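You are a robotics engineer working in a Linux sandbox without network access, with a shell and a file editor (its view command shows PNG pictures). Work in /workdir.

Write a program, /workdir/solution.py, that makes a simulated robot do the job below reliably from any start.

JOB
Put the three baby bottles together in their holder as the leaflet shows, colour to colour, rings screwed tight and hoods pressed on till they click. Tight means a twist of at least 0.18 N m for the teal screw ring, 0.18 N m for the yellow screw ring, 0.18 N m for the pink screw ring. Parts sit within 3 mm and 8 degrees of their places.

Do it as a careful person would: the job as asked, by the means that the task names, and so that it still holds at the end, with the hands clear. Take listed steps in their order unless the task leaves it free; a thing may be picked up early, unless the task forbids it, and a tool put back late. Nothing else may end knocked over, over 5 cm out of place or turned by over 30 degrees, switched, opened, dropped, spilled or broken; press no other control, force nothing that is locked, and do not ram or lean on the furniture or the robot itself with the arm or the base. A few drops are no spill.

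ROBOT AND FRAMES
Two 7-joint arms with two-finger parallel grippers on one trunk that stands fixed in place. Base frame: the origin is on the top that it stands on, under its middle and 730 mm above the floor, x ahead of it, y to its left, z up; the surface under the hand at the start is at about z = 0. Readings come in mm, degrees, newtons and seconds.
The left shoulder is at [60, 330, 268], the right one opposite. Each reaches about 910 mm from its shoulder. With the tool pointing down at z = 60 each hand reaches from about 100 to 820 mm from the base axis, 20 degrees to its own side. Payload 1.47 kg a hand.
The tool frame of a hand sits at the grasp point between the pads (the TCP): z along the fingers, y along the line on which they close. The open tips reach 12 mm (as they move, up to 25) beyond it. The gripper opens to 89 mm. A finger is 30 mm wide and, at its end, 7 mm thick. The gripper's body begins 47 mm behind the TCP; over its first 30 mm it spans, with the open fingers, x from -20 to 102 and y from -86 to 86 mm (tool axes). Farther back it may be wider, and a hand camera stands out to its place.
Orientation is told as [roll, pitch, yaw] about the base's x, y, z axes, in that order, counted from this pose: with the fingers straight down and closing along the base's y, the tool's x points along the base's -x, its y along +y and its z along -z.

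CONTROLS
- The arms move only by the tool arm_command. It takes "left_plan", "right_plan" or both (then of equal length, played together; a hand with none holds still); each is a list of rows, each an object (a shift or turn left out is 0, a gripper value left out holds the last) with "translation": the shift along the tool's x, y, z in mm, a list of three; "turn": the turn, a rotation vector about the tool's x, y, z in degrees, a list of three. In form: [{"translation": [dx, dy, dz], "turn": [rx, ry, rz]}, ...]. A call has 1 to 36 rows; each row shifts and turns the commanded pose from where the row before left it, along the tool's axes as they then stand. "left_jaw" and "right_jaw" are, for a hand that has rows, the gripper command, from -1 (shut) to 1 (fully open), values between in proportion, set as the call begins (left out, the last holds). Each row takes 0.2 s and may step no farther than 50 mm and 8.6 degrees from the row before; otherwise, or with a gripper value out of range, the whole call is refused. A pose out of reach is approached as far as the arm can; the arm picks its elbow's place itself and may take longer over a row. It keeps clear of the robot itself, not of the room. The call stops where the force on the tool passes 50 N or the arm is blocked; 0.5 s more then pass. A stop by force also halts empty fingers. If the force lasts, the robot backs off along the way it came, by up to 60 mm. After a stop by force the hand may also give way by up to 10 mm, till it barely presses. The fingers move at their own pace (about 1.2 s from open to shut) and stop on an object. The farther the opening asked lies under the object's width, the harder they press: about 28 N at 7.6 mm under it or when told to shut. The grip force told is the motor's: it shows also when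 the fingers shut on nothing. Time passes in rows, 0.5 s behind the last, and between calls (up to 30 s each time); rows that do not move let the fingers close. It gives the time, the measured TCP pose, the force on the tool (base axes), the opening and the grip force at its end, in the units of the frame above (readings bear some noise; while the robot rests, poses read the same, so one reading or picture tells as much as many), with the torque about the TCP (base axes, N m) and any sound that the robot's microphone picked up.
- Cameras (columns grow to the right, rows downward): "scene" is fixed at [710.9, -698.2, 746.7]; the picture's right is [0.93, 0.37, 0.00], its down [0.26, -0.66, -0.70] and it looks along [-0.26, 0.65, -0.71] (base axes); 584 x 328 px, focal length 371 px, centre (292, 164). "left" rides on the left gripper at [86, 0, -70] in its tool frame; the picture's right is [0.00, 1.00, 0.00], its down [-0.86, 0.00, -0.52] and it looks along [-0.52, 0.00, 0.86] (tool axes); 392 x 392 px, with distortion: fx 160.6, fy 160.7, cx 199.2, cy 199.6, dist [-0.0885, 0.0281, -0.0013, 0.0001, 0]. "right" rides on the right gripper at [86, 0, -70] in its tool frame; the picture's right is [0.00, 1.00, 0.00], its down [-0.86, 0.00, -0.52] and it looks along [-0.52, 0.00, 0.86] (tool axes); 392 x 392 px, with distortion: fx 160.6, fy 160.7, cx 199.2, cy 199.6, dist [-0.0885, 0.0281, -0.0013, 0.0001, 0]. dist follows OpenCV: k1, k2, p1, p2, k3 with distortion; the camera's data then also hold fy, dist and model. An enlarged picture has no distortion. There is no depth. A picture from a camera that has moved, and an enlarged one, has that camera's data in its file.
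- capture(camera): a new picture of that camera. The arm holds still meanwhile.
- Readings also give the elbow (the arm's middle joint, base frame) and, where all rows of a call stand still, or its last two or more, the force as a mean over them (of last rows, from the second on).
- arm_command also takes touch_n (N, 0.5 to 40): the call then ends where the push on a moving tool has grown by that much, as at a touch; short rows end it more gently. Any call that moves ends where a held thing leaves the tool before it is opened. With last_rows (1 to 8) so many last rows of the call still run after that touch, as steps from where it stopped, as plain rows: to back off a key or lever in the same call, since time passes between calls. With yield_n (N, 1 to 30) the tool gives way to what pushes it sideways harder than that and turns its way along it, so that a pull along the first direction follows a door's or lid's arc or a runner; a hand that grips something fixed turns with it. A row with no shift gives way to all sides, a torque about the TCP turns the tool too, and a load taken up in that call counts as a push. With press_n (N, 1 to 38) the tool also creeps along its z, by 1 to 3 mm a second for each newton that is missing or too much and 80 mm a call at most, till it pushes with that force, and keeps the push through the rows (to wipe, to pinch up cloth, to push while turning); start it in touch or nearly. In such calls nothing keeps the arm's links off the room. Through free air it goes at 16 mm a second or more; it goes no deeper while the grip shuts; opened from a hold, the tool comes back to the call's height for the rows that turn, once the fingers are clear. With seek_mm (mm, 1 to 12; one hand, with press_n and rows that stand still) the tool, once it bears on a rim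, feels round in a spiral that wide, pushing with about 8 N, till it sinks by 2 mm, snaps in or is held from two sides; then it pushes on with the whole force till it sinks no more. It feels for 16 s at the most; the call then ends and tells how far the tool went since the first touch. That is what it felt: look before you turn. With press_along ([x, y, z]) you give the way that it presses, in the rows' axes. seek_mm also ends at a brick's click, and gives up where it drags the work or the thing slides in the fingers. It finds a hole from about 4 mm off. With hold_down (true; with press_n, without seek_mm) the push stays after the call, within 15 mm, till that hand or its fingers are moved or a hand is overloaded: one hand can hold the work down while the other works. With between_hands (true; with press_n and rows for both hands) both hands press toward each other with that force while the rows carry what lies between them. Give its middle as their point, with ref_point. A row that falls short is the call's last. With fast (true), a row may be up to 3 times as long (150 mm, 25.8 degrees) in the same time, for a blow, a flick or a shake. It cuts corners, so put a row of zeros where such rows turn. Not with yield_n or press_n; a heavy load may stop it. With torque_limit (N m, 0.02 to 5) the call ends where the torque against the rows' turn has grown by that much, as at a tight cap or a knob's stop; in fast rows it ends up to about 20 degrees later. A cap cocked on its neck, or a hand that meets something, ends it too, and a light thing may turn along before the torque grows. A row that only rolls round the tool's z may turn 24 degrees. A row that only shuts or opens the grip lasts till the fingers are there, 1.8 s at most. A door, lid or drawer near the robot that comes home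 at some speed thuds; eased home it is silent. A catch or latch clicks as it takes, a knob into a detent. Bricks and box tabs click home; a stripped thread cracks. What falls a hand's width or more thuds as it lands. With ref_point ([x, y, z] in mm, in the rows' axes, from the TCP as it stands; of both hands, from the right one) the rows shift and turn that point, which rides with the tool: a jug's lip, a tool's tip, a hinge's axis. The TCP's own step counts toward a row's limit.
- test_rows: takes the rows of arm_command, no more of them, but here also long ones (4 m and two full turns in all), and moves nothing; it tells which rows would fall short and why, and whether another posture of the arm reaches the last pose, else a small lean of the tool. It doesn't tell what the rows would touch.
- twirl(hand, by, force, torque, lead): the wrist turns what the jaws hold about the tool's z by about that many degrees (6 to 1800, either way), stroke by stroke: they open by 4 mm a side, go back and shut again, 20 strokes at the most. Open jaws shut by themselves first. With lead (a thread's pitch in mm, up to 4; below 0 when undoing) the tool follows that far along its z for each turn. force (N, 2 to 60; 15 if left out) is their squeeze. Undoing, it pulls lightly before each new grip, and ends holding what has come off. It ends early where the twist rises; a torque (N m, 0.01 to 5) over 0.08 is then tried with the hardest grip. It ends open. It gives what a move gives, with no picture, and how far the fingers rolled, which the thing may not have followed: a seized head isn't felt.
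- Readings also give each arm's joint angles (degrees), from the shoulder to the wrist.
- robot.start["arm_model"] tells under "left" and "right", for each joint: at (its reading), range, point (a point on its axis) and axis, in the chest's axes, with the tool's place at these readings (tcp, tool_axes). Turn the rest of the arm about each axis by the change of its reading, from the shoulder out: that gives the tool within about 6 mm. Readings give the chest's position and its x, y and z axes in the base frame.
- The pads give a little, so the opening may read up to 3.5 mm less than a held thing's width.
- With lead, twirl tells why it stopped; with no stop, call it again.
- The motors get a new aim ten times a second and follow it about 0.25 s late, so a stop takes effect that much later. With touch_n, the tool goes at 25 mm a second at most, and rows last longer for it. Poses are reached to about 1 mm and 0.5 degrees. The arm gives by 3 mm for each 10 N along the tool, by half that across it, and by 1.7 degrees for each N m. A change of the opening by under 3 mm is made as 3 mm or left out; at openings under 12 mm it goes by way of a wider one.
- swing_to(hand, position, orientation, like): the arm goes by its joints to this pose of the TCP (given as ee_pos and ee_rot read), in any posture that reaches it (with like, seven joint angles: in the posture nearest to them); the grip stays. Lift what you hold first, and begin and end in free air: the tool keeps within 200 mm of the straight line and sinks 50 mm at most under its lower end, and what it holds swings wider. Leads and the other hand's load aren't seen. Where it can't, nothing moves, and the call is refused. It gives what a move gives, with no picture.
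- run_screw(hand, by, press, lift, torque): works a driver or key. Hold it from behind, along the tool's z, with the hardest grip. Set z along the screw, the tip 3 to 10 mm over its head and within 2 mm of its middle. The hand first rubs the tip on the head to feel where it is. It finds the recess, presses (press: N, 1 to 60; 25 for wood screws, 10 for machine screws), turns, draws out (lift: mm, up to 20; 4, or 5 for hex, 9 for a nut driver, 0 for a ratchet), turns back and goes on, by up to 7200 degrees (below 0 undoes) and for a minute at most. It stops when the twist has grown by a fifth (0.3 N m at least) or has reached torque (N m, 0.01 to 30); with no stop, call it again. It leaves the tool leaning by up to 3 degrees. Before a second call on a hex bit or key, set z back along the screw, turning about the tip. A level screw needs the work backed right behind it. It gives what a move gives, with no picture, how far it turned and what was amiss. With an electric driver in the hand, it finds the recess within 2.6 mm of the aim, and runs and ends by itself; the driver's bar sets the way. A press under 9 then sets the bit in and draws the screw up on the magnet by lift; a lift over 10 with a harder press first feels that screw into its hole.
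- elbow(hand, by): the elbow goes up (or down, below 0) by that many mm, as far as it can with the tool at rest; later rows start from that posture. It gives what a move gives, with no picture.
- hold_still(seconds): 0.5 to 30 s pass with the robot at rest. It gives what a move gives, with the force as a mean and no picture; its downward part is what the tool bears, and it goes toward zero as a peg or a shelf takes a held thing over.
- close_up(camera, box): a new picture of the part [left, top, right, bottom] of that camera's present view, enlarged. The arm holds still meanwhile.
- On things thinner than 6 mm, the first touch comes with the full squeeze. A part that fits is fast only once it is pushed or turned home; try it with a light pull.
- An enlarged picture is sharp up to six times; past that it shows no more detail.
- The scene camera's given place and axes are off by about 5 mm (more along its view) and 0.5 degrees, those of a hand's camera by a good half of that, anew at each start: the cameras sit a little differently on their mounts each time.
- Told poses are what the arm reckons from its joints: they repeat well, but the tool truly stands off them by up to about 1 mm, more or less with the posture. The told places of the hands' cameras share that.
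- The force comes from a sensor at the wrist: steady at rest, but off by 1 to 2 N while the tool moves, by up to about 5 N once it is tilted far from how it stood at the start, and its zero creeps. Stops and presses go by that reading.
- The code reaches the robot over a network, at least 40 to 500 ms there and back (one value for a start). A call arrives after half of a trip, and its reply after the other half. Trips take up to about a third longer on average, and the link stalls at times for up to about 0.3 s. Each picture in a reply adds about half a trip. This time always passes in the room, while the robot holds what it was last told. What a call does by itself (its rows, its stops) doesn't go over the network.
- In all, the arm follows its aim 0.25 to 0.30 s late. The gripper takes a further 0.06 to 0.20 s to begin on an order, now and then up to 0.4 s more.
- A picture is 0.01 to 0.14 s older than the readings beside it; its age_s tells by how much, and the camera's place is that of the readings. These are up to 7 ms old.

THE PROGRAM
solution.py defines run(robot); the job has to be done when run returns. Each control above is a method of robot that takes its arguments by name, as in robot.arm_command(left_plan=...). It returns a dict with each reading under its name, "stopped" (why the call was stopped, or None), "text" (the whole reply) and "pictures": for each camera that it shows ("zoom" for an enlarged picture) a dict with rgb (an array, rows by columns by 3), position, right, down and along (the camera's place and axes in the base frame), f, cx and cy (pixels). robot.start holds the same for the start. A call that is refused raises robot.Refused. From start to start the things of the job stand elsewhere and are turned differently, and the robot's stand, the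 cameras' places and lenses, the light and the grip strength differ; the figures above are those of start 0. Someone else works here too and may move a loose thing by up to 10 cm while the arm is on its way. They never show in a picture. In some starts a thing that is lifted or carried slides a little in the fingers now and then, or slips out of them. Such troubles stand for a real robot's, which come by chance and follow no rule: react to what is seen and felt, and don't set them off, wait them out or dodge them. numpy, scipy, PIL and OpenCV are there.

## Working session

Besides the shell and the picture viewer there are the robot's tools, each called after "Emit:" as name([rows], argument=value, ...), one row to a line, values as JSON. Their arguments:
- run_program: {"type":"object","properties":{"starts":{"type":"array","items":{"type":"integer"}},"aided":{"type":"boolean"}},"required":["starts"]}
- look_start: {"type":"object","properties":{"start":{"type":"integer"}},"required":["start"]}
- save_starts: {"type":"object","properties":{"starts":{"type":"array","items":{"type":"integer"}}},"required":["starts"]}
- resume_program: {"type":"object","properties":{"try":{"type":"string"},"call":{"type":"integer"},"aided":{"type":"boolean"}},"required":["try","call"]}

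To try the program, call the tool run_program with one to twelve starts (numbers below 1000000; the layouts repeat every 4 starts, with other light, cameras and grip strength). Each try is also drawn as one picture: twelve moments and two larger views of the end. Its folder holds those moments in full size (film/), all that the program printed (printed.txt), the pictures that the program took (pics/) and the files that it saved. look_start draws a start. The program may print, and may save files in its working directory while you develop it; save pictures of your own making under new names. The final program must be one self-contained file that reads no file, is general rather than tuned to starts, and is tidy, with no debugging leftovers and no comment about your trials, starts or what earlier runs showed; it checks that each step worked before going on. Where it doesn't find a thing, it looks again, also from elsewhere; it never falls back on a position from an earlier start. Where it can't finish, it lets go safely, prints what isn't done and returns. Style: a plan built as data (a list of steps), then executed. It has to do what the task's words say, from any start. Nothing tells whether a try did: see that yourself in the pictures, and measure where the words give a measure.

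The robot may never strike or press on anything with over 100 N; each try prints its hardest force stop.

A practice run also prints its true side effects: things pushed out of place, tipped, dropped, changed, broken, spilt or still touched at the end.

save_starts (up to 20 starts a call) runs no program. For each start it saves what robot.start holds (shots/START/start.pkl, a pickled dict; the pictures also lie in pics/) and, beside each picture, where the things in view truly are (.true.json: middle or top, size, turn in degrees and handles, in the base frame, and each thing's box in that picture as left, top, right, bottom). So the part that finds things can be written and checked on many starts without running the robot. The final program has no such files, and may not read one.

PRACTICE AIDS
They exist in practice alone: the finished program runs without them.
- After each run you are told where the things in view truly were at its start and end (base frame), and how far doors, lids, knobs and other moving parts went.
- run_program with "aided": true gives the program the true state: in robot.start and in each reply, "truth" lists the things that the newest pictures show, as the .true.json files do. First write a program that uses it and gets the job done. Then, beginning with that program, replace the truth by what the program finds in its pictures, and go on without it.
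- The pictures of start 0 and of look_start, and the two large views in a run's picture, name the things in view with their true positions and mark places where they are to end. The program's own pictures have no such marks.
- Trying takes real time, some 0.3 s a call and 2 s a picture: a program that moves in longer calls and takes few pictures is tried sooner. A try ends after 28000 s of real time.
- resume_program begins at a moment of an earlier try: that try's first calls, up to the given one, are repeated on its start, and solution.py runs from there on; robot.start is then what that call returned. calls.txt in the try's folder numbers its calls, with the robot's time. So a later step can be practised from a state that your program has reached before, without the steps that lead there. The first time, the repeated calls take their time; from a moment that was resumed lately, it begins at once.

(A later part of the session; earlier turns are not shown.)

```bash
cd /workdir; cat src/c_motion.py
```

```text
# ---------------------------------------------------------------- moving

# A way to do something with a hand: the poses that it passes and its posture at each.
Way = namedtuple("Way", "hand poses postures merit")
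# A part in the jaws, with its foot and axis in the tool frame.
Hold = namedtuple("Hold", "part foot axis")

ENOUGH_ROOM = 22.0


def hold_of(part, pose):
    """How a part lies in jaws that shut on it in this pose."""
    position, axes = pose
    return Hold(part, (part.foot - position) @ axes, part.axis @ axes)


class Hands:
    """Commands the arms, and keeps them clear of the things, the leaflet and each other."""

    def __init__(self, robot, bench):
        self.robot, self.bench, self.reading = robot, bench, robot.start
        self.arms = {hand: Arm(robot.start, hand) for hand in HANDS}
        self.aim = {hand: self.pose(hand) for hand in HANDS}
        self.holds = dict.fromkeys(HANDS)
        self.sounds = []

    def pose(self, hand):
        return np.array(self.reading[f"{hand}_ee_pos"], float), axes_of(self.reading[f"{hand}_ee_rot"])

    def posture(self, hand):
        return np.array(self.reading[f"{hand}_joint angles"], float)

    def opening(self, hand):
        return self.reading[f"{hand}_grip_width"]

    def grips(self, hand):
        """Whether the jaws bear on something."""
        return self.reading[f"{hand}_grasp_force"] > 2.5 and self.opening(hand) > 3

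    def force(self, hand):
        return np.array(self.reading[f"{hand}_wrist_force"], float)

    def moment(self, hand):
        return np.array(self.reading[f"{hand}_moment"], float)

    def held(self, hand):
        """The part that a hand holds, brought up to date with the hand's pose."""
        (position, axes), hold = self.pose(hand), self.holds[hand]
        squeeze = min(1.0, self.opening(hand) / KINDS[hold.part.kind].girth)
        hold.part.foot, hold.part.axis = position + axes @ hold.foot, axes @ hold.axis
        hold.part.squeeze = np.eye(3) + np.outer(axes[:, 1], axes[:, 1]) * (squeeze - 1)
        return hold.part

    @staticmethod
    def other(hand):
        return HANDS[1 - HANDS.index(hand)]

    # Commands.

    def take_reading(self, reply):
        self.reading = reply
        if reply.get("heard"):
            self.sounds.append(str(reply["heard"]))
        return reply["stopped"]

    def move(self, hand, poses, opening=None, touch=None, step=45.0, turn=8.0, rest=0):
        """Straight through the poses; None in place of a pose waits for a row. Tells whether it touched."""
        rows, (position, axes) = [], self.aim[hand]
        for pose in list(poses) + [None] * rest:
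            target, target_axes = pose or (position, axes)
            twist = Rotation.from_matrix(axes.T @ target_axes).as_rotvec(degrees=True)
            most = turn if np.hypot(*twist[:2]) < 0.02 else 8.0
            count = int(max(1, np.ceil(np.linalg.norm(target - position) / step),
                            np.ceil(np.linalg.norm(twist) / most - 1e-6)))
            shift, twist = (target - position) / count, twist / count
            for _ in range(count):
                row = {"translation": (axes.T @ shift).tolist(), "turn": twist.tolist()}
                position, axes = position + shift, axes @ Rotation.from_rotvec(twist, degrees=True).as_matrix()
                rows.append((row, (position, axes)))
        options = {} if touch is None else {"touch_n": touch}
        if opening is not None:
            options[f"{hand}_jaw"] = float(np.clip(opening / 44.5 - 1, -1, 1))
        for first in range(0, len(rows), 36):
            batch = rows[first:first + 36]
            stopped = self.take_reading(self.robot.arm_command(**{f"{hand}_plan": [row for row, _ in batch]}, **options))
            if stopped or "out of reach" in self.reading["text"]:
                self.aim[hand] = self.pose(hand)
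                if stopped and "as much as was asked" in stopped:
                    return True
                raise Trouble(f"the {hand} hand stopped: {stopped or 'out of reach'}")
            self.aim[hand] = batch[-1][1]
        return False

    def bearing_side(self, hand):
        """The side on which the foot of a held part bears, felt under a light push. Ends just clear of it."""
        self.move(hand, [self.shifted(hand, -2.2 * UP)], rest=2)
        force, moment, lever = self.force(hand), self.moment(hand), self.held(hand).foot - self.pose(hand)[0]
        self.move(hand, [self.shifted(hand, 4.5 * UP)], rest=2)
        return unit(np.cross(UP, 1000 * (moment - self.moment(hand)) - np.cross(lever, force - self.force(hand))))

    def grip(self, hand, opening):
        """Sets the jaws, and waits on if they have neither got there nor met a thing."""
        self.move(hand, [None], opening)
        short = opening - self.opening(hand)
        if short > 3 or short < -3 and not self.grips(hand):
            self.move(hand, [], rest=4)

    def take(self, hand, part, pose):
        self.holds[hand], part.held = hold_of(part, pose), True

    def disown(self, hand):
        """Notes that a hand holds its part no more."""
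        part = self.held(hand)
        self.holds[hand], part.held, part.squeeze = None, False, np.eye(3)

    def shifted(self, hand, shift):
        position, axes = self.aim[hand]
        return position + shift, axes

    def settle(self, hand, pose, within, tries=3):
        """Corrects the level position of a free hand until it reads within that distance of the pose."""
        for _ in range(tries):
            error = (pose[0] - self.pose(hand)[0]) * [1, 1, 0]
            if np.linalg.norm(error) < within:
                break
            self.move(hand, [self.shifted(hand, error if np.linalg.norm(error) > 1.2 else 0.7 * error)])

    def rise(self, hand, height, opening=None):
        """Straight up, unless the hand is that high already."""
        if height > self.aim[hand][0][2] + 1:
            self.move(hand, [self.shifted(hand, UP * (height - self.aim[hand][0][2]))], opening)

    def swing(self, hand, posture, pose=None):
        position, axes = pose or self.arms[hand].pose(posture)
        try:
            stopped = self.take_reading(self.robot.swing_to(
                hand=hand, position=position.tolist(), orientation=rpy_of(axes).tolist(), like=posture.tolist()))
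        except self.robot.Refused as refusal:
            if np.abs(posture - self.posture(hand)).max() < 40:
                raise Trouble(f"the {hand} arm found no way: {refusal}") from None
            self.swing(hand, (posture + self.posture(hand)) / 2)
            return self.swing(hand, posture, pose)
        self.aim[hand] = self.pose(hand) if stopped else (position, axes)
        if stopped:
            raise Trouble(f"the {hand} hand stopped: {stopped}")

    # Room.

    def bulk(self, hand, opening=None, hold=None):
        """Balls of a hand and of what it holds, in its tool frame."""
        hold = hold or self.holds[hand]
        balls = hand_balls(self.opening(hand) if opening is None else opening)
        if hold is None:
            return balls
        kind = KINDS[hold.part.kind]
        around = np.cross(hold.axis, unit(np.cross(hold.axis, [0.3, 1.0, 0.0])))
        rim = spin(hold.axis, np.arange(0, 360, 60)) @ around * (kind.radius - 9)
        middles = [hold.foot + hold.axis * h + rim for h in np.linspace(8, kind.height - 8, int(kind.height // 20) + 1)]
        return np.vstack([balls, np.pad(np.vstack(middles), ((0, 0), (0, 1)), constant_values=10.0)])

    def body(self, hand, postures=None, bulk=None):
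        postures = self.posture(hand)[None] if postures is None else postures
        return np.concatenate(self.arms[hand].balls(postures, self.bulk(hand) if bulk is None else bulk), 1)

    def room(self, hand, postures, bulk, ignore=(), others=None, spare=0.0):
        """For each posture, by how much its tightest gap passes the margin for such a gap."""
        arm = self.arms[hand]
        links, held = arm.balls(postures, bulk)
        moving = np.concatenate([links[:, arm.link_of > 0], held], 1)
        outer = np.concatenate([links[:, arm.link_of > 4], held], 1)
        solid = np.concatenate([links[:, arm.link_of > 2], held[:, FINGER_BALLS:len(hand_balls(0))]], 1)
        others = self.body(self.other(hand))[0] if others is None else others
        return np.min([
            self.bench.gap_to_things(outer, ignore) - 3 - spare,
            self.bench.gap_to_leaflet(links[:, arm.link_of > 0]) - 17,
            self.bench.gap_to_leaflet(held) - 9 - spare,
            (solid[..., 2] - solid[..., 3]).min(1) - BOARD_TOP - 6,
            (held[..., 2] - held[..., 3]).min(1) - (BOARD_TOP + spare if spare else -ENOUGH_ROOM),
            gap_between(moving, MAST_BALLS) - 10,
            gap_between(moving, others) - 15,
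            gap_between(outer, links[:, arm.link_of < 3]) - 20,
        ], 0)

    def swing_room(self, hand, postures):
        """Gap between shoulder and leaflet, if a swing ends with the first joint somewhat off the one asked."""
        arm, gaps = self.arms[hand], []
        off = np.outer(4 + 26 / (1 + np.abs(postures[:, 1]) / 1.5), [1, 0, -1, 0, 0, 0, 0])
        for share in (-1, -0.5, 0.5, 1):
            links, _ = arm.balls(postures + share * off, np.zeros((1, 4)))
            gaps.append(self.bench.gap_to_leaflet(links[:, (arm.link_of == 1) | (arm.link_of == 2)]))
        return np.min(gaps, 0) - 7

    def pedestal(self, hand):
        arm = self.arms[hand]
        return arm.link_balls[arm.link_of == 0]

    def ways(self, hand, choices, bulk, ignore=(), origin=None, bonus=None, backward=False):
        """Ranks the choices, each a list of poses to pass in straight moves, with all their postures.

        Of the other arm only the base counts here, because the rest of it can be moved away.
        """
        arm = self.arms[hand]
        positions = np.array([[pose[0] for pose in poses] for poses in choices])
        axes = np.array([[pose[1] for pose in poses] for poses in choices])
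        postures, index = arm.reach(positions[:, 0], axes[:, 0], backward)
        chain, room = [], self.swing_room(hand, postures) if len(index) else np.zeros(0)
        for k in range(positions.shape[1]):
            if k and len(index):
                postures, reached = arm.solve(positions[index, k], axes[index, k], postures, rounds=10)
                room[~reached | (postures[:, 3] < 30)] = -np.inf
            if len(index):
                room = np.minimum(room, self.room(hand, postures, bulk, ignore, self.pedestal(self.other(hand))))
            chain = [each[room > 0] for each in chain + [postures]]
            postures, index, room = chain[-1], index[room > 0], room[room > 0]
        if not len(index) and not backward:
            return self.ways(hand, choices, bulk, ignore, origin, bonus, backward=True)
        chain = np.stack(chain, 1)
        origin = self.posture(hand) if origin is None else origin
        merit = (np.minimum(room, ENOUGH_ROOM) + 0.05 * np.minimum(room, 60)
                 - 0.03 * np.abs(chain[:, 0] - origin).max(1) - 0.04 * np.abs(chain[:, :, 2]).max(1)
                 - 0.3 * np.maximum(np.abs(chain[:, :, 6]).max(1) - 130, 0)
                 - 0.3 * np.maximum(50 - chain[:, :, 3].min(1), 0) - 60 * backward)
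        if bonus is not None:
            merit += np.asarray(bonus)[index]
        return [Way(hand, choices[index[i]], chain[i], merit[i]) for i in np.argsort(-merit)]

    # Routes.

    @staticmethod
    def between(a, b):
        return np.linspace(a, b, int(np.abs(b - a).max() / 2.5) + 2)

    def route(self, hand, goal, others=None):
        """Postures to swing through, the last being the goal; None if there is no free route."""
        return self.route_with(4.0, hand, goal, others) or self.route_with(-4.0, hand, goal, others)

    def route_with(self, least, hand, goal, others):
        """A route that has this much room, or nearly as much as its ends."""
        arm, start, bulk = self.arms[hand], self.posture(hand), self.bulk(hand)
        least = min(least, self.room(hand, np.array([start, goal]), bulk, others=others, spare=10.0).min() - 3.0)

        def free(a, b):
            return self.room(hand, self.between(a, b), bulk, others=others, spare=10.0).min() > least

        def raised(posture, height):
            position, axes = arm.pose(posture)
            if position[2] > height - 10:
                return posture
            higher, reached = arm.solve(np.r_[position[:2], height], axes, posture[None], keep_first=True)
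            return higher[0] if reached[0] and self.swing_room(hand, higher)[0] > 0 else posture

        if free(start, goal):
            return [goal]
        for height in (170, 220, 280, 350, 430):
            first, last = raised(start, height), raised(goal, height)
            for stops in ([first], [last], [first, last]):
                path = [start] + [stop for stop in stops if stop is not start and stop is not goal] + [goal]
                if len(path) > 2 and all(free(a, b) for a, b in zip(path, path[1:])):
                    return path[1:]
        random = np.random.default_rng(0)
        for height in (280, 430):
            first, last = raised(start, height), raised(goal, height)
            scatter = random.normal(size=(300, 7)) * [35, 25, 35, 25, 15, 20, 50]
            detours = np.clip((first + last) / 2 + scatter, *arm.limits.T)
            detours = detours[(self.room(hand, detours, bulk, others=others, spare=10.0) > 10)
                              & (self.swing_room(hand, detours) > 10)]
            lengths = np.linalg.norm(detours - first, axis=1) + np.linalg.norm(detours - last, axis=1)
            for detour in detours[np.argsort(lengths)[:50]]:
                path = [start, detour, goal]
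                if not free(start, detour):
                    path.insert(1, first)
                if not free(detour, goal):
                    path.insert(-1, last)
                if all(free(a, b) for a, b in zip(path, path[1:])):
                    return path[1:]
        return None

    def follow(self, hand, route, pose=None):
        for posture in route[:-1]:
            self.swing(hand, posture)
        self.swing(hand, route[-1], pose)

    def go(self, hand, posture, pose=None):
        """Goes to a posture while the other arm stays where it is."""
        route = self.route(hand, posture)
        if route is None:
            raise Trouble(f"the {hand} arm has no free way")
        self.follow(hand, route, pose)

    def stand_aside(self, hand, swept):
        """Takes an arm away from the balls that the other arm is about to sweep, if it is near them."""
        if gap_between(self.body(hand)[0, len(self.pedestal(hand)):], swept) > 45:
            return
        rests = np.array([(first, lean, bearing - first, bend, 0, 180 - bend - lean, self.posture(hand)[6])
                          for first in range(-120, 100, 15) for bearing in range(-100, 31, 20)
                          for lean, bend in ((12, 85), (-20, 110)) if abs(bearing - first) < 130], float)
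        rests[:, 6] = np.clip(rests[:, 6], -100, 100)
        bodies = self.body(hand, rests)[:, len(self.pedestal(hand)):]
        away = np.array([gap_between(body, swept) for body in bodies])
        room = np.minimum(self.room(hand, rests, self.bulk(hand), spare=10.0), self.swing_room(hand, rests))
        least = min(0.0, self.room(hand, self.posture(hand)[None], self.bulk(hand), spare=10.0)[0] - 1)
        merit = (np.minimum(away, 45) + 0.2 * np.minimum(away, 200) + np.minimum(room, ENOUGH_ROOM)
                 - 0.1 * np.abs(rests - self.posture(hand)).max(1) - 0.06 * np.abs(rests[:, 2]))
        for i in np.argsort(-merit)[:12]:
            route = self.route(hand, rests[i]) if room[i] > least and away[i] > 15 else None
            if route:
                return self.follow(hand, route)
        raise Trouble(f"the {hand} arm has no place to stand aside")

    def begin(self, ways, bulk=None):
        """Goes to the first pose of the best of the ways that can be got to; gives that way."""
        for way in ways[:8]:
            hand, other = way.hand, self.other(way.hand)
            route = self.route(hand, way.postures[0], self.pedestal(other))
            if route is None:
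                continue
            path = [self.posture(hand), *route, *way.postures[1:]]
            passed = np.vstack([self.between(a, b)[::-4] for a, b in zip(path, path[1:])])
            self.stand_aside(other, self.body(hand, passed, bulk).reshape(-1, 4))
            self.follow(hand, route, way.poses[0])
            return way
        raise Trouble("no free way was found")
```

```bash
cd /workdir; cat src/d_view.py
```

```text
# ---------------------------------------------------------------- what things look like

# Half sections of the round things, from the underside round the outside to the top and down
# inside: radius, height, the hue of the face that follows, and whether the corner shows as a line.
SECTIONS = {
    "hole": [(44, -34, None, None), (44, 0, "white", None), (32.6, 0, "own", True), (27, 0, "other", True),
             (27, -28, "other", False), (0, -28, None, None), (0, -34, None, None)],
    "bottle": [(0, 0, "white", False), (24, 0, "white", False), (25.8, 3.7, "white", False),
               (26.2, 36.3, "own", True), (26.2, 70, "white", True), (25.1, 75.8, "white", False),
               (23.1, 80.8, "white", False), (18.8, 85, "white", False), (20, 87, "white", False),
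               (20.1, 95.7, "white", True), (17, 95.7, "white", True), (17, 4, "white", False), (0, 4, None, None)],
    "vent": [(0, 0, "own", False), (4.9, 0, "own", False), (4.9, 52, "own", False), (13, 52, "own", False),
             (16.3, 60, "own", False), (20.2, 60, "own", False), (20.2, 64, "own", True), (9.5, 64, "own", False),
             (9.5, 67, "own", False), (2.8, 67, None, True), (2.8, 60, None, None), (0, 60, None, None)],
    "nipple": [(0, 14, "own", None), (12, 0, "own", False), (20.2, 0, "own", False), (20.3, 3, "own", False),
               (15.4, 3, "own", False), (15.4, 12, "own", False), (12.1, 19.8, "own", False), (6.3, 25, "own", False),
               (5.1, 30, "own", False), (5.7, 35, "own", False), (4, 39, "own", False), (0, 39, None, None)],
    "ring": [(21, 0, "own", True), (26.2, 0, "own", False), (26.2, 12.3, "own", True), (23.7, 12.3, "own", False),
             (23.8, 20.3, "own", True), (15.8, 21, None, True), (16, 18, None, False), (21, 18, None, None)],
    "hood": [(24.5, 0, "own", True), (26.8, 0, "own", False), (26.7, 8, "own", False), (26.2, 38, "own", False),
             (25.3, 43, "own", False), (23, 46, "own", False), (15, 48, "own", False), (0, 48, None, None),
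             (0, 46, "own", None), (24, 42, "own", None)],
}
SECTION_CELL = 0.25

# Points on a thing, in its own frame: its edges with their directions; patches of its faces with
# their hues and their sizes as seen; and points that show just outside its outline.
Sketch = namedtuple("Sketch", "edges tangents patches hues sizes halo")


@cache
def section_mask(kind):
    mask = np.zeros((600, 200), np.uint8)
    corners = np.array([corner[:2] for corner in SECTIONS[kind]], float) + [0, 40]
    cv2.fillPoly(mask, [np.round(corners / SECTION_CELL).astype(np.int32)], 1)
    return cv2.erode(mask, np.ones((3, 3))) > 0


def behind_part(kind, points, eye):
    """Which points (in a part's frame) the part hides from the eye."""
    rays, mask = unit(eye - points), section_mask(kind)
    nearest = (([0, 0, KINDS[kind].height / 2] - points) * rays).sum(1)
    steps = np.maximum(nearest - 55, 0.8)[:, None] + np.arange(0, 110, 1.3)
    passed = points[:, None] + steps[..., None] * rays[:, None]
    rows = np.clip((passed[..., 2] + 40) / SECTION_CELL + 0.5, 0, 599).astype(int)
    columns = np.clip(np.hypot(passed[..., 0], passed[..., 1]) / SECTION_CELL + 0.5, 0, 199).astype(int)
    return mask[rows, columns].any(1)


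def exposed(part, points):
    """The stem of a standing vent is inside its stand or its bottle."""
    return (points[:, 2] > 50) | (part.kind != "vent" or part.held or not part.upright)


def behind_balls(balls, points, eye):
    lengths = np.linalg.norm(points - eye, axis=1)
    offsets = balls[:, :3] - eye
    along = np.clip(unit(points - eye) @ offsets.T, 0, None)
    misses = (offsets ** 2).sum(1) - along ** 2
    return ((misses < balls[:, 3] ** 2) & (along > 0) & (along < lengths[:, None] + 0.5 * balls[:, 3])).any(1)


def sketch_of(kind, eye, spacing):
    """What the eye (in the part's frame) sees of a part that stands alone."""
    section = SECTIONS[kind]
    corners = np.array([corner[:2] for corner in section], float)
    sides = np.roll(corners, -1, 0) - corners
    normals = unit(sides[:, ::-1] * [1, -1])
    bearing, away = azimuth(eye), max(np.hypot(eye[0], eye[1]), 1e-6)

    def around(flat, angles):
        return flat[..., :1] * level(angles) + flat[..., 1:] * UP

    def facing(k, angles):
        return ((eye - around(corners[k], angles)) * around(normals[k], angles)).sum(-1)

    def circle(radius, step):
        count = int(2 * np.pi * radius / step) + 5
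        return bearing + (np.arange(count) + 0.5) * 360 / count

    edges, tangents, outline, patches, hues, sizes = [], [], [], [], [], []
    for k, (radius, _, hue, lined) in enumerate(section):
        angles = circle(radius, spacing)
        before, after = facing(k - 1, angles) > 0, facing(k, angles) > 0
        shown = ((before != after) | (before & (lined is True))) & (radius > 0) & (lined is not None)
        edges.append(around(corners[k], angles[shown]))
        tangents.append(level(angles[shown] + 90))
        outline.append((before != after)[shown])
        if hue is None:
            continue
        length = np.linalg.norm(sides[k])
        grazing = (normals[k] @ (corners[k] - [0, eye[2]])) / (normals[k, 0] * away + 1e-9)
        count = round(length / spacing)
        for sign in (1, -1) if abs(grazing) < 1 and count else ():
            angle = np.full(count, bearing + sign * np.degrees(np.arccos(grazing)))
            edges.append(around(corners[k] + np.outer((np.arange(count) + 0.5) / count, sides[k]), angle))
            tangents.append(around(sides[k] / length, angle))
            outline.append(np.ones(count, bool))
        count = int(length / 7) + 1
        for share in (np.arange(count) + 0.5) / count:
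            middle = corners[k] + share * sides[k]
            angles = circle(middle[0], 8.0)
            size = facing(k, angles) / np.linalg.norm(eye) * length / count * 2 * np.pi * middle[0] / len(angles)
            patches.append(around(middle, angles[size > 3]))
            sizes.append(size[size > 3])
            hues += [hue] * len(sizes[-1])
    edges, tangents, outline, patches, sizes = map(np.concatenate, (edges, tangents, outline, patches, sizes))
    seen, lit = ~behind_part(kind, edges, eye), ~behind_part(kind, patches, eye)
    rim = edges[seen & outline]
    aside = 4 * unit(np.cross(tangents[seen & outline], eye - rim))
    halo = np.vstack([rim + aside, rim - aside])
    halo = halo[~behind_part(kind, halo - 50 * unit(eye - halo), eye)]
    return Sketch(edges[seen], tangents[seen], patches[lit], np.array(hues)[lit], sizes[lit], halo)


# ---------------------------------------------------------------- cameras

def tint_of(rgb):
    """The colour that white things have in a picture."""
    tint, pixels = np.array([1.06, 1.0, 0.9]), cv2.blur(rgb, (3, 3)).reshape(-1, 3) + 1.0
    for paleness in (0.2, 0.12):
        balanced = pixels / tint
        pale = pixels[(np.ptp(balanced, axis=1) < paleness * balanced.max(1)) & (balanced.min(1) > 110) & (pixels.max(1) < 245)]
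        if len(pale) > 500:
            tint = np.median(pale / pale[:, 1:2], 0)
    return tint


class View:
    """A picture with the camera that took it; axes has the camera's right, down and along as columns.

    Balls (of the robot) and others (parts) are what may stand in the way of a thing.
    """

    def __init__(self, picture, tint):
        self.colours = cv2.GaussianBlur((picture["rgb"] / tint).astype(np.float32), (0, 0), 0.8)
        self.position = np.array(picture["position"], float)
        self.axes = Rotation.from_matrix(np.transpose([picture[name] for name in ("right", "down", "along")])).as_matrix()
        self.focal = np.array([picture["f"], picture.get("fy", picture["f"])])
        self.centre = np.array([picture["cx"], picture["cy"]])
        self.distortion = np.array(picture.get("dist", np.zeros(5)), float)
        self.size = np.array(self.colours.shape[1::-1])
        self.balls, self.others = np.zeros((0, 4)), []

    @cached_property
    def grain(self):
        """For each pixel, the squares (xx, xy, yy) of the colour's slope; a plain edge has a sum of 1."""
        slopes = np.stack(np.gradient(self.colours, axis=(1, 0)), 2) * 2
        slopes /= np.linalg.norm(self.colours, axis=2)[..., None, None] + 80
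        products = (slopes[:, :, [0, 0, 1]] * slopes[:, :, [0, 1, 1]]).sum(3)
        return products / ((products[..., 0] + products[..., 2])[..., None] + EDGE_CONTRAST ** 2)

    @cached_property
    def hues(self):
        """For each hue, how surely each pixel has it."""
        angle, saturation, value = cv2.split(cv2.cvtColor(self.colours, cv2.COLOR_RGB2HSV))
        chroma = saturation * value

        def near(middle, half):
            return ramp(np.abs(wrap(angle - middle)), 1.7 * half, half)

        pale = max(70.0, 0.46 * np.percentile(value, 95))
        warm = ramp(saturation, 0.15, 0.3) * ramp(chroma, 12, 26)
        # A nipple has the hue of wood; on wood it shows only by having edges in all directions.
        scale = self.focal[0] * max(-self.axes[2, 2], 0.3) / self.position[2]
        xx, xy, yy = cv2.split(cv2.GaussianBlur(self.grain, (0, 0), 10 * scale))
        shapely = ramp((xx + yy) / 2 - np.hypot((xx - yy) / 2, xy), 0.05 / max(1.0, scale), 0.11 / max(1.0, scale))
        on_wood = ramp(cv2.blur(warm, (int(80 * scale) + 1,) * 2), 0.3, 0.5)
        return {"teal": near(176, 16) * ramp(saturation, 0.15, 0.35) * ramp(chroma, 12, 24),
                "pink": near(346, 16) * ramp(saturation, 0.1, 0.25) * ramp(chroma, 14, 28),
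                "blue": near(214, 10) * ramp(saturation, 0.25, 0.42) * ramp(chroma, 28, 46),
                "yellow": near(47, 10) * warm * ramp(saturation * angle, 22, 33),
                "tan": near(41, 9) * warm * ramp(saturation, 1.0, 0.8) * (1 - on_wood * (1 - shapely)),
                "wood": warm * (1 - on_wood * shapely),
                "warm": near(38, 16) * warm,
                "dark": ramp(value, 1.4 * pale, 0.9 * pale) * ramp(chroma, 32, 20),
                "white": ramp(saturation, 0.28, 0.15) * ramp(value, 0.85 * pale, 1.15 * pale)}

    def corrected(self, error):
        """The same picture, with the camera shifted and turned in its own axes."""
        view = copy(self)
        view.position = self.position + self.axes @ error[:3]
        view.axes = self.axes @ Rotation.from_rotvec(error[3:], degrees=True).as_matrix()
        return view

    def without(self, *parts):
        """The same view, in which these parts hide nothing."""
        view = copy(self)
        view.hues, view.others = self.hues, [other for other in self.others if other not in parts]
        return view

    def project(self, points):
        """Pixel coordinates of points; those far off the camera's axis land outside the picture."""
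        local = (points - self.position) @ self.axes
        depth = np.maximum(local[..., 2:], 0.3 * np.hypot(local[..., :1], local[..., 1:2]) + 1e-6)
        flat = local[..., :2] / depth
        if self.distortion.any():
            k1, k2, p1, p2, k3 = self.distortion
            square = (flat ** 2).sum(-1, keepdims=True)
            flat = flat * (1 + square * (k1 + square * (k2 + square * k3)) + 2 * flat @ [[p2], [p1]]) + square * [p2, p1]
        return self.centre + self.focal * flat

    def scale(self, points):
        """Pixels to a millimetre at these points."""
        return self.focal[0] / np.maximum((points - self.position) @ self.axes[:, 2], 20.0)

    def contains(self, pixels):
        return ((pixels > 1) & (pixels < self.size - 1)).all(-1)

    def shows(self, points):
        """Which points are in the picture, hidden neither by the robot nor by a part."""
        shown = self.contains(self.project(points)) & ~behind_balls(self.balls, points, self.position)
        for other in self.others:
            near = shown & behind_balls(np.r_[other.middle, 56.0][None], points, self.position)
            if near.any():
                shown[near] = ~behind_part(other.kind, other.to_own(points[near]), other.to_own(self.position))
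        return shown

    @staticmethod
    def sample(image, pixels):
        flat = (pixels.reshape(-1, pixels.shape[-2], 2) - 0.5).astype(np.float32)
        values = cv2.remap(image, flat, None, cv2.INTER_LINEAR, borderMode=cv2.BORDER_REPLICATE)
        return values.reshape(pixels.shape[:-1] + image.shape[2:])

    def edge_strengths(self, pixels, normals, blur):
        """How plain an edge with these normals shows at each pixel or about blur pixels from it, from 0 to 1."""
        products = self.sample(cv2.GaussianBlur(self.grain, (0, 0), blur), pixels)
        x, y = normals.T
        return products[..., 0] * (x * x - 0.3) + products[..., 1] * 2 * x * y + products[..., 2] * (y * y - 0.3)

    def edges_across(self, pixels, normals, reach):
        """Edges on lines across these pixels: their distances in pixels, and their strengths from 0 to 1."""
        steps = np.arange(-np.ceil(reach) - 2, np.ceil(reach) + 3)
        along = normals[:, None, ::-1] * [1, -1]
        lines = pixels[:, None] + steps[:, None] * normals[:, None]
        colours = sum(self.sample(self.colours, lines + shift * along) for shift in (-1.2, 0, 1.2)) / 3
        slope = np.linalg.norm(colours[:, 2:] - colours[:, :-2], axis=2)
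        slope /= np.linalg.norm(colours[:, 1:-1], axis=2) + 80
        before, here, after = slope[:, :-2], slope[:, 1:-1], slope[:, 2:]
        peak = (here > before) & (here >= after)
        between = np.where(peak, (before - after) / np.minimum(2 * (before - 2 * here + after), -1e-9), 0)
        return steps[2:-2] + between, peak * here ** 2 / (here ** 2 + EDGE_CONTRAST ** 2)


# ---------------------------------------------------------------- fitting models to edges

EDGE_CONTRAST = 0.07

# Edge points and their directions in a body's frame, and a function that gives, for any value
# of the unknowns, the view, and the body's origin and axes.
Outline = namedtuple("Outline", "points tangents placing")


def outline_of(view, part, placing):
    sketch = sketch_of(part.kind, part.to_own(view.position), 2.0)
    shown = view.shows(part.to_base(sketch.edges)) & exposed(part, sketch.edges)
    return Outline(sketch.edges[shown], sketch.tangents[shown], placing)


def align(outlines_at, spread, reaches):
    """Finds the unknowns that lay the outlines on edges of the pictures.

    They start at zero and are believed to lie within spread of it. Each round looks for edges
    within one of the reaches (mm). Also gives the share of the outlines that has found an edge.
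    """
    spread, unknowns, support = np.array(spread, float), np.zeros(len(spread)), 0.0
    for reach in reaches:
        groups = []
        for points, tangents, placing in outlines_at(unknowns):
            def pixels_at(values, shift=0.0):
                view, origin, axes = placing(values)
                return view.project(origin + (points + shift) @ axes.T)
            if len(points):
                view, origin, axes = placing(unknowns)
                pixels, scale = pixels_at(unknowns), view.scale(origin + points @ axes.T)[:, None]
                normals = unit((pixels_at(unknowns, 0.1 * tangents) - pixels)[:, ::-1] * [1, -1])
                effect = np.stack([((pixels_at(unknowns + 0.01 * step) - pixels) * normals).sum(1) * 100
                                   for step in np.eye(len(spread))], 1)
                distances, strengths = view.edges_across(pixels, normals, 1.5 * reach * np.median(scale) + 1)
                groups.append((effect / scale, distances / scale, strengths, 0.7 / scale))
        if not groups:
            return unknowns, 0.0
        change = np.zeros(len(spread))
        for width in reach * np.array([0.6, 0.6, 0.45, 0.45, 0.35, 0.35, 0.25, 0.25, 0.25]):
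            matrix, vector, found = np.diag(spread ** -2), -unknowns / spread ** 2, []
            for effect, distances, strengths, finest in groups:
                widths = np.maximum(width, finest)
                shares = strengths * np.exp(-0.5 * ((distances - (effect @ change)[:, None]) / widths) ** 2)
                total = shares.sum(1)
                weights = total / (total + 0.25) / (widths[:, 0] ** 2 + 1.0)
                matrix += (effect.T * weights) @ effect
                vector += (effect.T * weights) @ ((shares * distances).sum(1) / (total + 1e-9))
                found.append(shares.max(1))
            change = np.linalg.solve(matrix, vector)
        unknowns, support = unknowns + change, np.concatenate(found).mean()
    return unknowns, support
```

```bash
cd /workdir; cat src/d_find.py
```

```text
# ---------------------------------------------------------------- finding things in a picture

# By how much the axis of a part that lies on its side points upward.
LYING = {"bottle": 0.0, "vent": 14.3, "nipple": -24.5, "ring": 0.0, "hood": 0.0}
TABLE_X, TABLE_Y = np.arange(-100.0, 950.0, 5.0), np.arange(-750.0, 750.0, 5.0)
GOOD_HUES, GOOD_EDGES, GOOD_PRINT = 0.4, 0.3, 0.4
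# The print on the leaflet, from its middle: the rules between the panels; the rows of headings; blank rows.
RULES, INKED_ROWS, BLANK_ROWS = (-198, -99, 0, 99, 198), (134, 112, -19), (148, 86, -4, -45, -136)

# A pose that a part may have, and how well the picture bears it out.
Match = namedtuple("Match", "merit part")


def square(half, step):
    """Level shifts."""
    steps = np.arange(-(half // step), half // step + 1) * step
    return lattice(steps, steps, [0.0])


def rate(view, part, shifts):
    """How well the hues agree with the part after each shift, up to 1; and how much of it shows."""
    sketch = sketch_of(part.kind, part.to_own(view.position), 5.0)
    sizes = sketch.sizes * exposed(part, sketch.patches)
    patches, halo = part.to_base(sketch.patches), part.to_base(sketch.halo[exposed(part, sketch.halo)])
    whole, sizes = sizes.sum(), sizes * view.shows(patches)

    def share(hue, points, weights=None):
        if not len(points):
            return np.zeros(len(shifts))
        return np.average(view.sample(view.hues[hue], view.project(points + shifts[:, None])), 1, weights)

    fits, weights = [np.zeros(len(shifts))], [1e-6]
    for name in ("own", "white"):
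        chosen = (sketch.hues == name) & (sizes > 0)
        fits.append(share(part.hue if name == "own" else name, patches[chosen], sizes[chosen]))
        weights.append(np.sqrt(sizes[chosen].sum()) * (3 if name == "own" and part.kind == "hole" else 1))
    halo = patches[(sketch.hues == "other") & (sizes > 0)] if part.kind == "hole" else halo[view.shows(halo)]
    spill = share("wood" if part.hue == "tan" else part.hue, halo)
    if part.kind == "bottle" and part.stage == LOOSE:
        spill += 0.5 * share("white", halo)
    shown = sizes.sum() / whole
    return (np.average(fits, 0, weights) - spill) * min(1.0, shown / 0.5), shown


def slide(view, part, shifts):
    """The part, shifted to where its hues agree best."""
    merits, _ = rate(view, part, shifts)
    return Match(merits.max(), replace(part, foot=part.foot + shifts[merits.argmax()]))


def snap(view, part, spread, axes=np.eye(3)):
    """The part, moved onto the edges in the picture.

    Spread tells how far it may shift along the axes, turn about them and (in percent) flatten along the second.
    """
    def moved(values):
        turned = part.turned(Rotation.from_rotvec(axes @ values[3:6], degrees=True).as_matrix())
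        flatten = np.eye(3) + np.outer(axes[:, 1], axes[:, 1]) * values[6] / 100
        return replace(turned, foot=turned.foot + axes @ values[:3], squeeze=flatten @ part.squeeze)

    def placing(values):
        there = moved(values)
        return view, there.foot, there.frame

    finest = max(0.8, 1.5 / view.scale(part.middle))
    values, support = align(lambda values: [outline_of(view, moved(values), placing)],
                            np.maximum(spread, 1e-3), (2.5 + finest, 1.8 * finest, finest))
    return Match(support, moved(values))


def best(matches):
    return max(matches, key=lambda match: match.merit)


def resting(part, axis, spot):
    """A loose part that rests with this axis on the floor at a spot, with its middle over it."""
    corners = np.array([corner[:2] for corner in SECTIONS[part.kind]])
    lowest = (corners @ [-np.hypot(*axis[:2]), axis[2]]).min()
    foot = spot - axis * KINDS[part.kind].height / 2 * [1, 1, 0] - UP * lowest
    return replace(part, foot=foot, axis=axis, held=False, lost=False, squeeze=np.eye(3))


def any_way_up(part, spot):
    """The part at a spot: upright, upside down, and lying on its side in every direction."""
    if part.kind == "hole":
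        return [replace(part, foot=np.r_[spot[:2], HOLDER_TOP], lost=False)]
    return [resting(part, axis, spot) for axis in (UP, -UP, *tilted(90 - LYING[part.kind], 18))]


def leaning(part, spot):
    """The part at a spot, as it may stand if it leans on something."""
    return [resting(part, axis, spot) for tilt in range(18, 180, 18)
            for axis in tilted(tilt, round(18 * np.sin(np.radians(tilt))))]


def table_grid(view, height):
    ground = lattice(TABLE_X, TABLE_Y, [height]).reshape(len(TABLE_X), -1, 3)
    return ground, view.project(ground)


def best_place(merits_of, place, stages):
    """Searches places (x, y, heading) on ever finer grids, each given as counts and sizes of its steps."""
    for counts, step in stages:
        places = place + lattice(*(np.arange(-count, count + 1) for count in counts)) * step
        merits = np.concatenate([merits_of(some, step[0]) for some in np.array_split(places, len(places) // 3000 + 1)])
        place = places[merits.argmax()]
    return place, merits.max()


def border(width, length, count=9):
    """Points round a rectangle."""
    steps = np.linspace(-0.9, 0.9, count)
    return np.vstack([lattice(steps, [-1, 1], [0]), lattice([-1, 1], steps, [0])]) * [width / 2, length / 2, 0]


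def find_board(view):
    """Corners of the dark board that the parts are laid out on."""
    def lay(places, points):
        return places[:, None] * [1, 1, 0] + BOARD_TOP * UP + points @ spin(UP, -places[:, 2])

    def merits_of(places, step):
        inner = np.vstack([border(*BOARD_SIZE * 0.5), border(*BOARD_SIZE - 2 * step)])
        inner, outer = (view.sample(dark, view.project(lay(places, points))).mean(1)
                        for points in (inner, border(*BOARD_SIZE + 2 * step)))
        return inner - 0.5 * outer

    dark = np.pad((view.hues["dark"] - view.hues["warm"])[1:-1, 1:-1], 1)
    place, _ = best_place(merits_of, np.array([400.0, 0.0, 0.0]), [((10, 13, 15), (30, 30, 6)), ((5, 5, 5), (8, 8, 1.5))])
    return lay(place[None], np.array([[1, 1], [1, -1], [-1, -1], [-1, 1]]) * BOARD_SIZE / 2 @ np.eye(2, 3))[0, :, :2].astype(np.float32)


def blots(view, hue, board, count=16):
    """Rays through the most striking patches of a hue that are about as large as a part; those on the board first."""
    ground, pixels = table_grid(view, 35.0)
    here = view.sample(view.hues[hue], pixels)
    contrast = cv2.GaussianBlur(here, (0, 0), 2.2) * ramp(cv2.blur(here, (25, 25)), 0.9, 0.3) * view.contains(pixels)
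    peaks = (contrast == cv2.dilate(contrast, np.ones((7, 7)))) & (contrast > 0.05)
    spots = ground[peaks]
    merits = contrast[peaks] + [inside(board, spot) > 0 for spot in spots]
    spots = spots[np.argsort(-merits)]
    return spots[view.shows(spots + 60 * unit(view.position - spots))][:count] - view.position


def on_ray(view, part, ray):
    """The part at the height that it has, with its coloured bulk on the ray."""
    bulk = part.foot + part.axis * {"bottle": 53.0, "vent": 60.0, "nipple": 14.0}.get(part.kind, KINDS[part.kind].height / 2)
    return replace(part, foot=part.foot + view.position + ray * (bulk[2] - view.position[2]) / ray[2] - bulk)


def scan(view, wanted, poses_of, board):
    """Looks all over the picture for the wanted parts, in the poses given for each; maps parts to what was found."""
    rays = [(hue, ray) for hue in {part.hue for part in wanted} for ray in blots(view, hue, board)]
    known, merits = {}, np.zeros((len(wanted), len(rays)))
    for row, part in enumerate(wanted):
        for column, (hue, ray) in enumerate(rays):
            key = part.kind, part.stage, column
            if hue == part.hue and key not in known:
                shifts = square(0.85 * KINDS[part.kind].radius, 5.5)
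                match = best(slide(view, on_ray(view, pose, ray), shifts) for pose in poses_of(part))
                if match.merit > GOOD_HUES / 2:
                    match = slide(view, match.part, square(6, 2.0))
                    support = snap(view, match.part, (2, 2, 0, 0, 0, 0, 0)).merit
                    taken = any(other.kind != "hole" and same_spot(view, other, match.part) for other in view.others)
                    astray = inside(board, match.part.middle) < 0
                    match = Match(0.7 * match.merit + 0.5 * support - 0.2 * astray - taken, match.part)
                known[key] = match
            merits[row, column] = known[key].merit if hue == part.hue else 0.0
    while True:
        found = {(row, column): known[wanted[row].kind, wanted[row].stage, column]
                 for row, column in zip(*linear_sum_assignment(np.maximum(merits, GOOD_HUES), maximize=True))
                 if merits[row, column] > GOOD_HUES}
        clashes = [min(a, b, key=merits.__getitem__) for a, b in combinations(found, 2)
                   if same_spot(view, found[a].part, found[b].part)]
        if not clashes:
            return {wanted[row]: match for (row, _), match in found.items()}
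        merits[clashes[0]] = 0.0


def same_spot(view, a, b):
    rays = unit([a.middle - view.position, b.middle - view.position])
    return np.linalg.norm(rays[0] - rays[1]) * np.linalg.norm(a.middle - view.position) < 28


def find_leaflet(view):
    """Place of the white sheet with ruled panels that leans on the table, and how well its print shows there."""
    scale = view.scale(np.array([250.0, 0.0, 130.0]))
    paper, grey = view.hues["white"].copy(), view.colours.mean(2) + 20
    for middle, radius in zip(view.project(view.balls[:, :3]), view.balls[:, 3] * view.scale(view.balls[:, :3])):
        cv2.circle(paper, np.clip(middle, -5000, 5000).astype(int).tolist(), int(radius * 1.1), 0.35, -1)
    paper = cv2.GaussianBlur(paper, (0, 0), 8 * scale)
    ink = ramp(grey / cv2.morphologyEx(grey, cv2.MORPH_CLOSE, np.ones((int(6 * scale) * 2 + 1,) * 2)), 0.98, 0.88)
    ink = cv2.GaussianBlur(ink.astype(np.float32), (0, 0), scale)
    rules, across = lattice(RULES, np.linspace(-140, 120, 16), [0]), np.linspace(-190, 190, 25)
    contrasts = [(rules, np.vstack([rules - [6, 0, 0], rules + [6, 0, 0]])),
                 (lattice(across, INKED_ROWS, [0]), lattice(across, BLANK_ROWS, [0]))]

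    def seen(image, places, points):
        middles, axes = leaflet_frame(places)
        faces_camera = ((view.position - middles) * axes[..., 2]).sum(1, keepdims=True) > 0
        return view.sample(image, view.project(middles[:, None] + points @ np.swapaxes(axes, 1, 2))) * faces_camera

    def by_paper(places, step):
        inner = np.vstack([border(*LEAFLET_SIZE * 0.5), border(*LEAFLET_SIZE - 2 * step - 8)])
        return seen(paper, places, inner).mean(1) - seen(paper, places, border(*LEAFLET_SIZE + 2 * step + 8)).mean(1)

    def by_print(places, step):
        return 0.3 * by_paper(places, 10) + sum(seen(ink, places, inked).mean(1) - seen(ink, places, blank).mean(1)
                                                for inked, blank in contrasts)

    place, _ = best_place(by_paper, np.array([350.0, 0.0, 0.0]), [((14, 22, 10), (25, 25, 12)), ((4, 4, 4), (10, 10, 4))])
    return best_place(by_print, place, [((18, 18, 7), (4, 4, 1.5)), ((4, 4, 4), (1.3, 1.3, 0.5))])


def rate_edges(view, part, shifts, blur):
    """How much of the part's outline lies on edges after each shift, or within blur of them."""
    points, tangents, _ = outline_of(view, part, None)
    if not len(points):
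        return np.zeros(len(shifts))
    pixels = view.project(part.to_base(points))
    normals = unit((view.project(part.to_base(points + 0.1 * tangents)) - pixels)[:, ::-1] * [1, -1])
    pixels = view.project(part.to_base(points) + shifts[:, None])
    return view.edge_strengths(pixels, normals, blur * view.scale(part.middle)).mean(1)


def trace(view, part, shifts):
    """The part, after those three of the shifts that lay most of its outline on edges; no two are alike."""
    merits, found = rate_edges(view, part, shifts, 0.6), []
    for _ in range(3):
        shift = shifts[merits.argmax()]
        found.append(replace(part, foot=part.foot + shift))
        merits[np.linalg.norm(shifts - shift, axis=1) < 3] = -1
    return found


def snap_best(view, starts, spread, axes=np.eye(3)):
    """Snaps from each of the starts; the first is the likeliest, and wins a close contest."""
    first, *others = (snap(view, start, spread, axes) for start in starts)
    return best([Match(first.merit + 0.025, first.part), *others])


def verdict(view, match):
    """Joins the support by edges with that by hues; above 1 the part is taken to be there."""
    hues, _ = rate(view, match.part, np.zeros((1, 3)))
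    return Match(min(match.merit / GOOD_EDGES, 2 * hues[0] / GOOD_HUES), match.part)


def fit_resting(view, part, reach):
    """Fits a part that rests within reach of where it is thought to be."""
    starts = [*trace(view, part, square(reach, 1.2)), slide(view, part, square(reach, 3.0)).part]
    spread = (2, 2, 0.3, 0, 0, 0, 0) if abs(part.axis[2]) > 0.9999 else (2, 2, 1.5, 3, 3, 6, 0)
    return verdict(view, snap_best(view, starts, spread))


def fit_fallen(view, poses, reach):
    """Fits a part that has about one of these poses."""
    shifts, rough = square(reach, 2.0), []
    for pose in poses:
        merits = rate(view, pose, shifts)[0] + EW * rate_edges(view, pose, shifts, 1.0)
        rough.append(Match(merits.max(), replace(pose, foot=pose.foot + shifts[merits.argmax()])))
    rough.sort(key=lambda match: -match.merit)
    level_ones = [match for match in rough[10:] if abs(match.part.axis[2]) > 0.9999]
    return best(fit_resting(view, match.part, 5) for match in rough[:10] + level_ones)

EW=5
def fit_seated(view, part):
    """Fits a part that has been set on another; it may have caught higher up, or askew."""
    def fit(pose, shifts):
        return verdict(view, snap_best(view, [pose, *trace(view, pose, shifts)], (1.5, 1.5, 1.5, 2, 2, 0, 0)))

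    match = fit(part, lattice(np.arange(-4, 5), np.arange(-4, 5), np.arange(-1, 14)))
    if match.merit > 1.4:
        return match
    askew = [fit(part.turned(spin(level(heading), tilt)), 1.5 * lattice(np.arange(-5, 6), np.arange(-5, 6), np.arange(14)))
             for tilt in (12, 24) for heading in range(0, 360, 45)]
    return best([match, *(Match(other.merit - 0.2, other.part) for other in askew)])


def fit_held(view, part, axes):
    """Fits a part that is between the jaws of a tool with these axes, and may have slid or tipped there."""
    def fit(pose):
        starts = [pose, *trace(view, pose, lattice(np.arange(-6, 7), [-1, 0, 1], np.arange(-4, 15)) @ axes.T)]
        match = snap_best(view, starts, (1.2, 1, 2, 0.7, 2.5, 0, 2.5), axes)
        return Match(match.merit / GOOD_EDGES, match.part)

    match = fit(part)
    if match.merit > 1.5:
        return match
    tipped = [fit(part.turned(spin(axes[:, 1], tilt))) for tilt in (-30, -20, -10, 10, 20, 30)]
    return best([match, *(Match(other.merit - 0.2, other.part) for other in tipped)])
```

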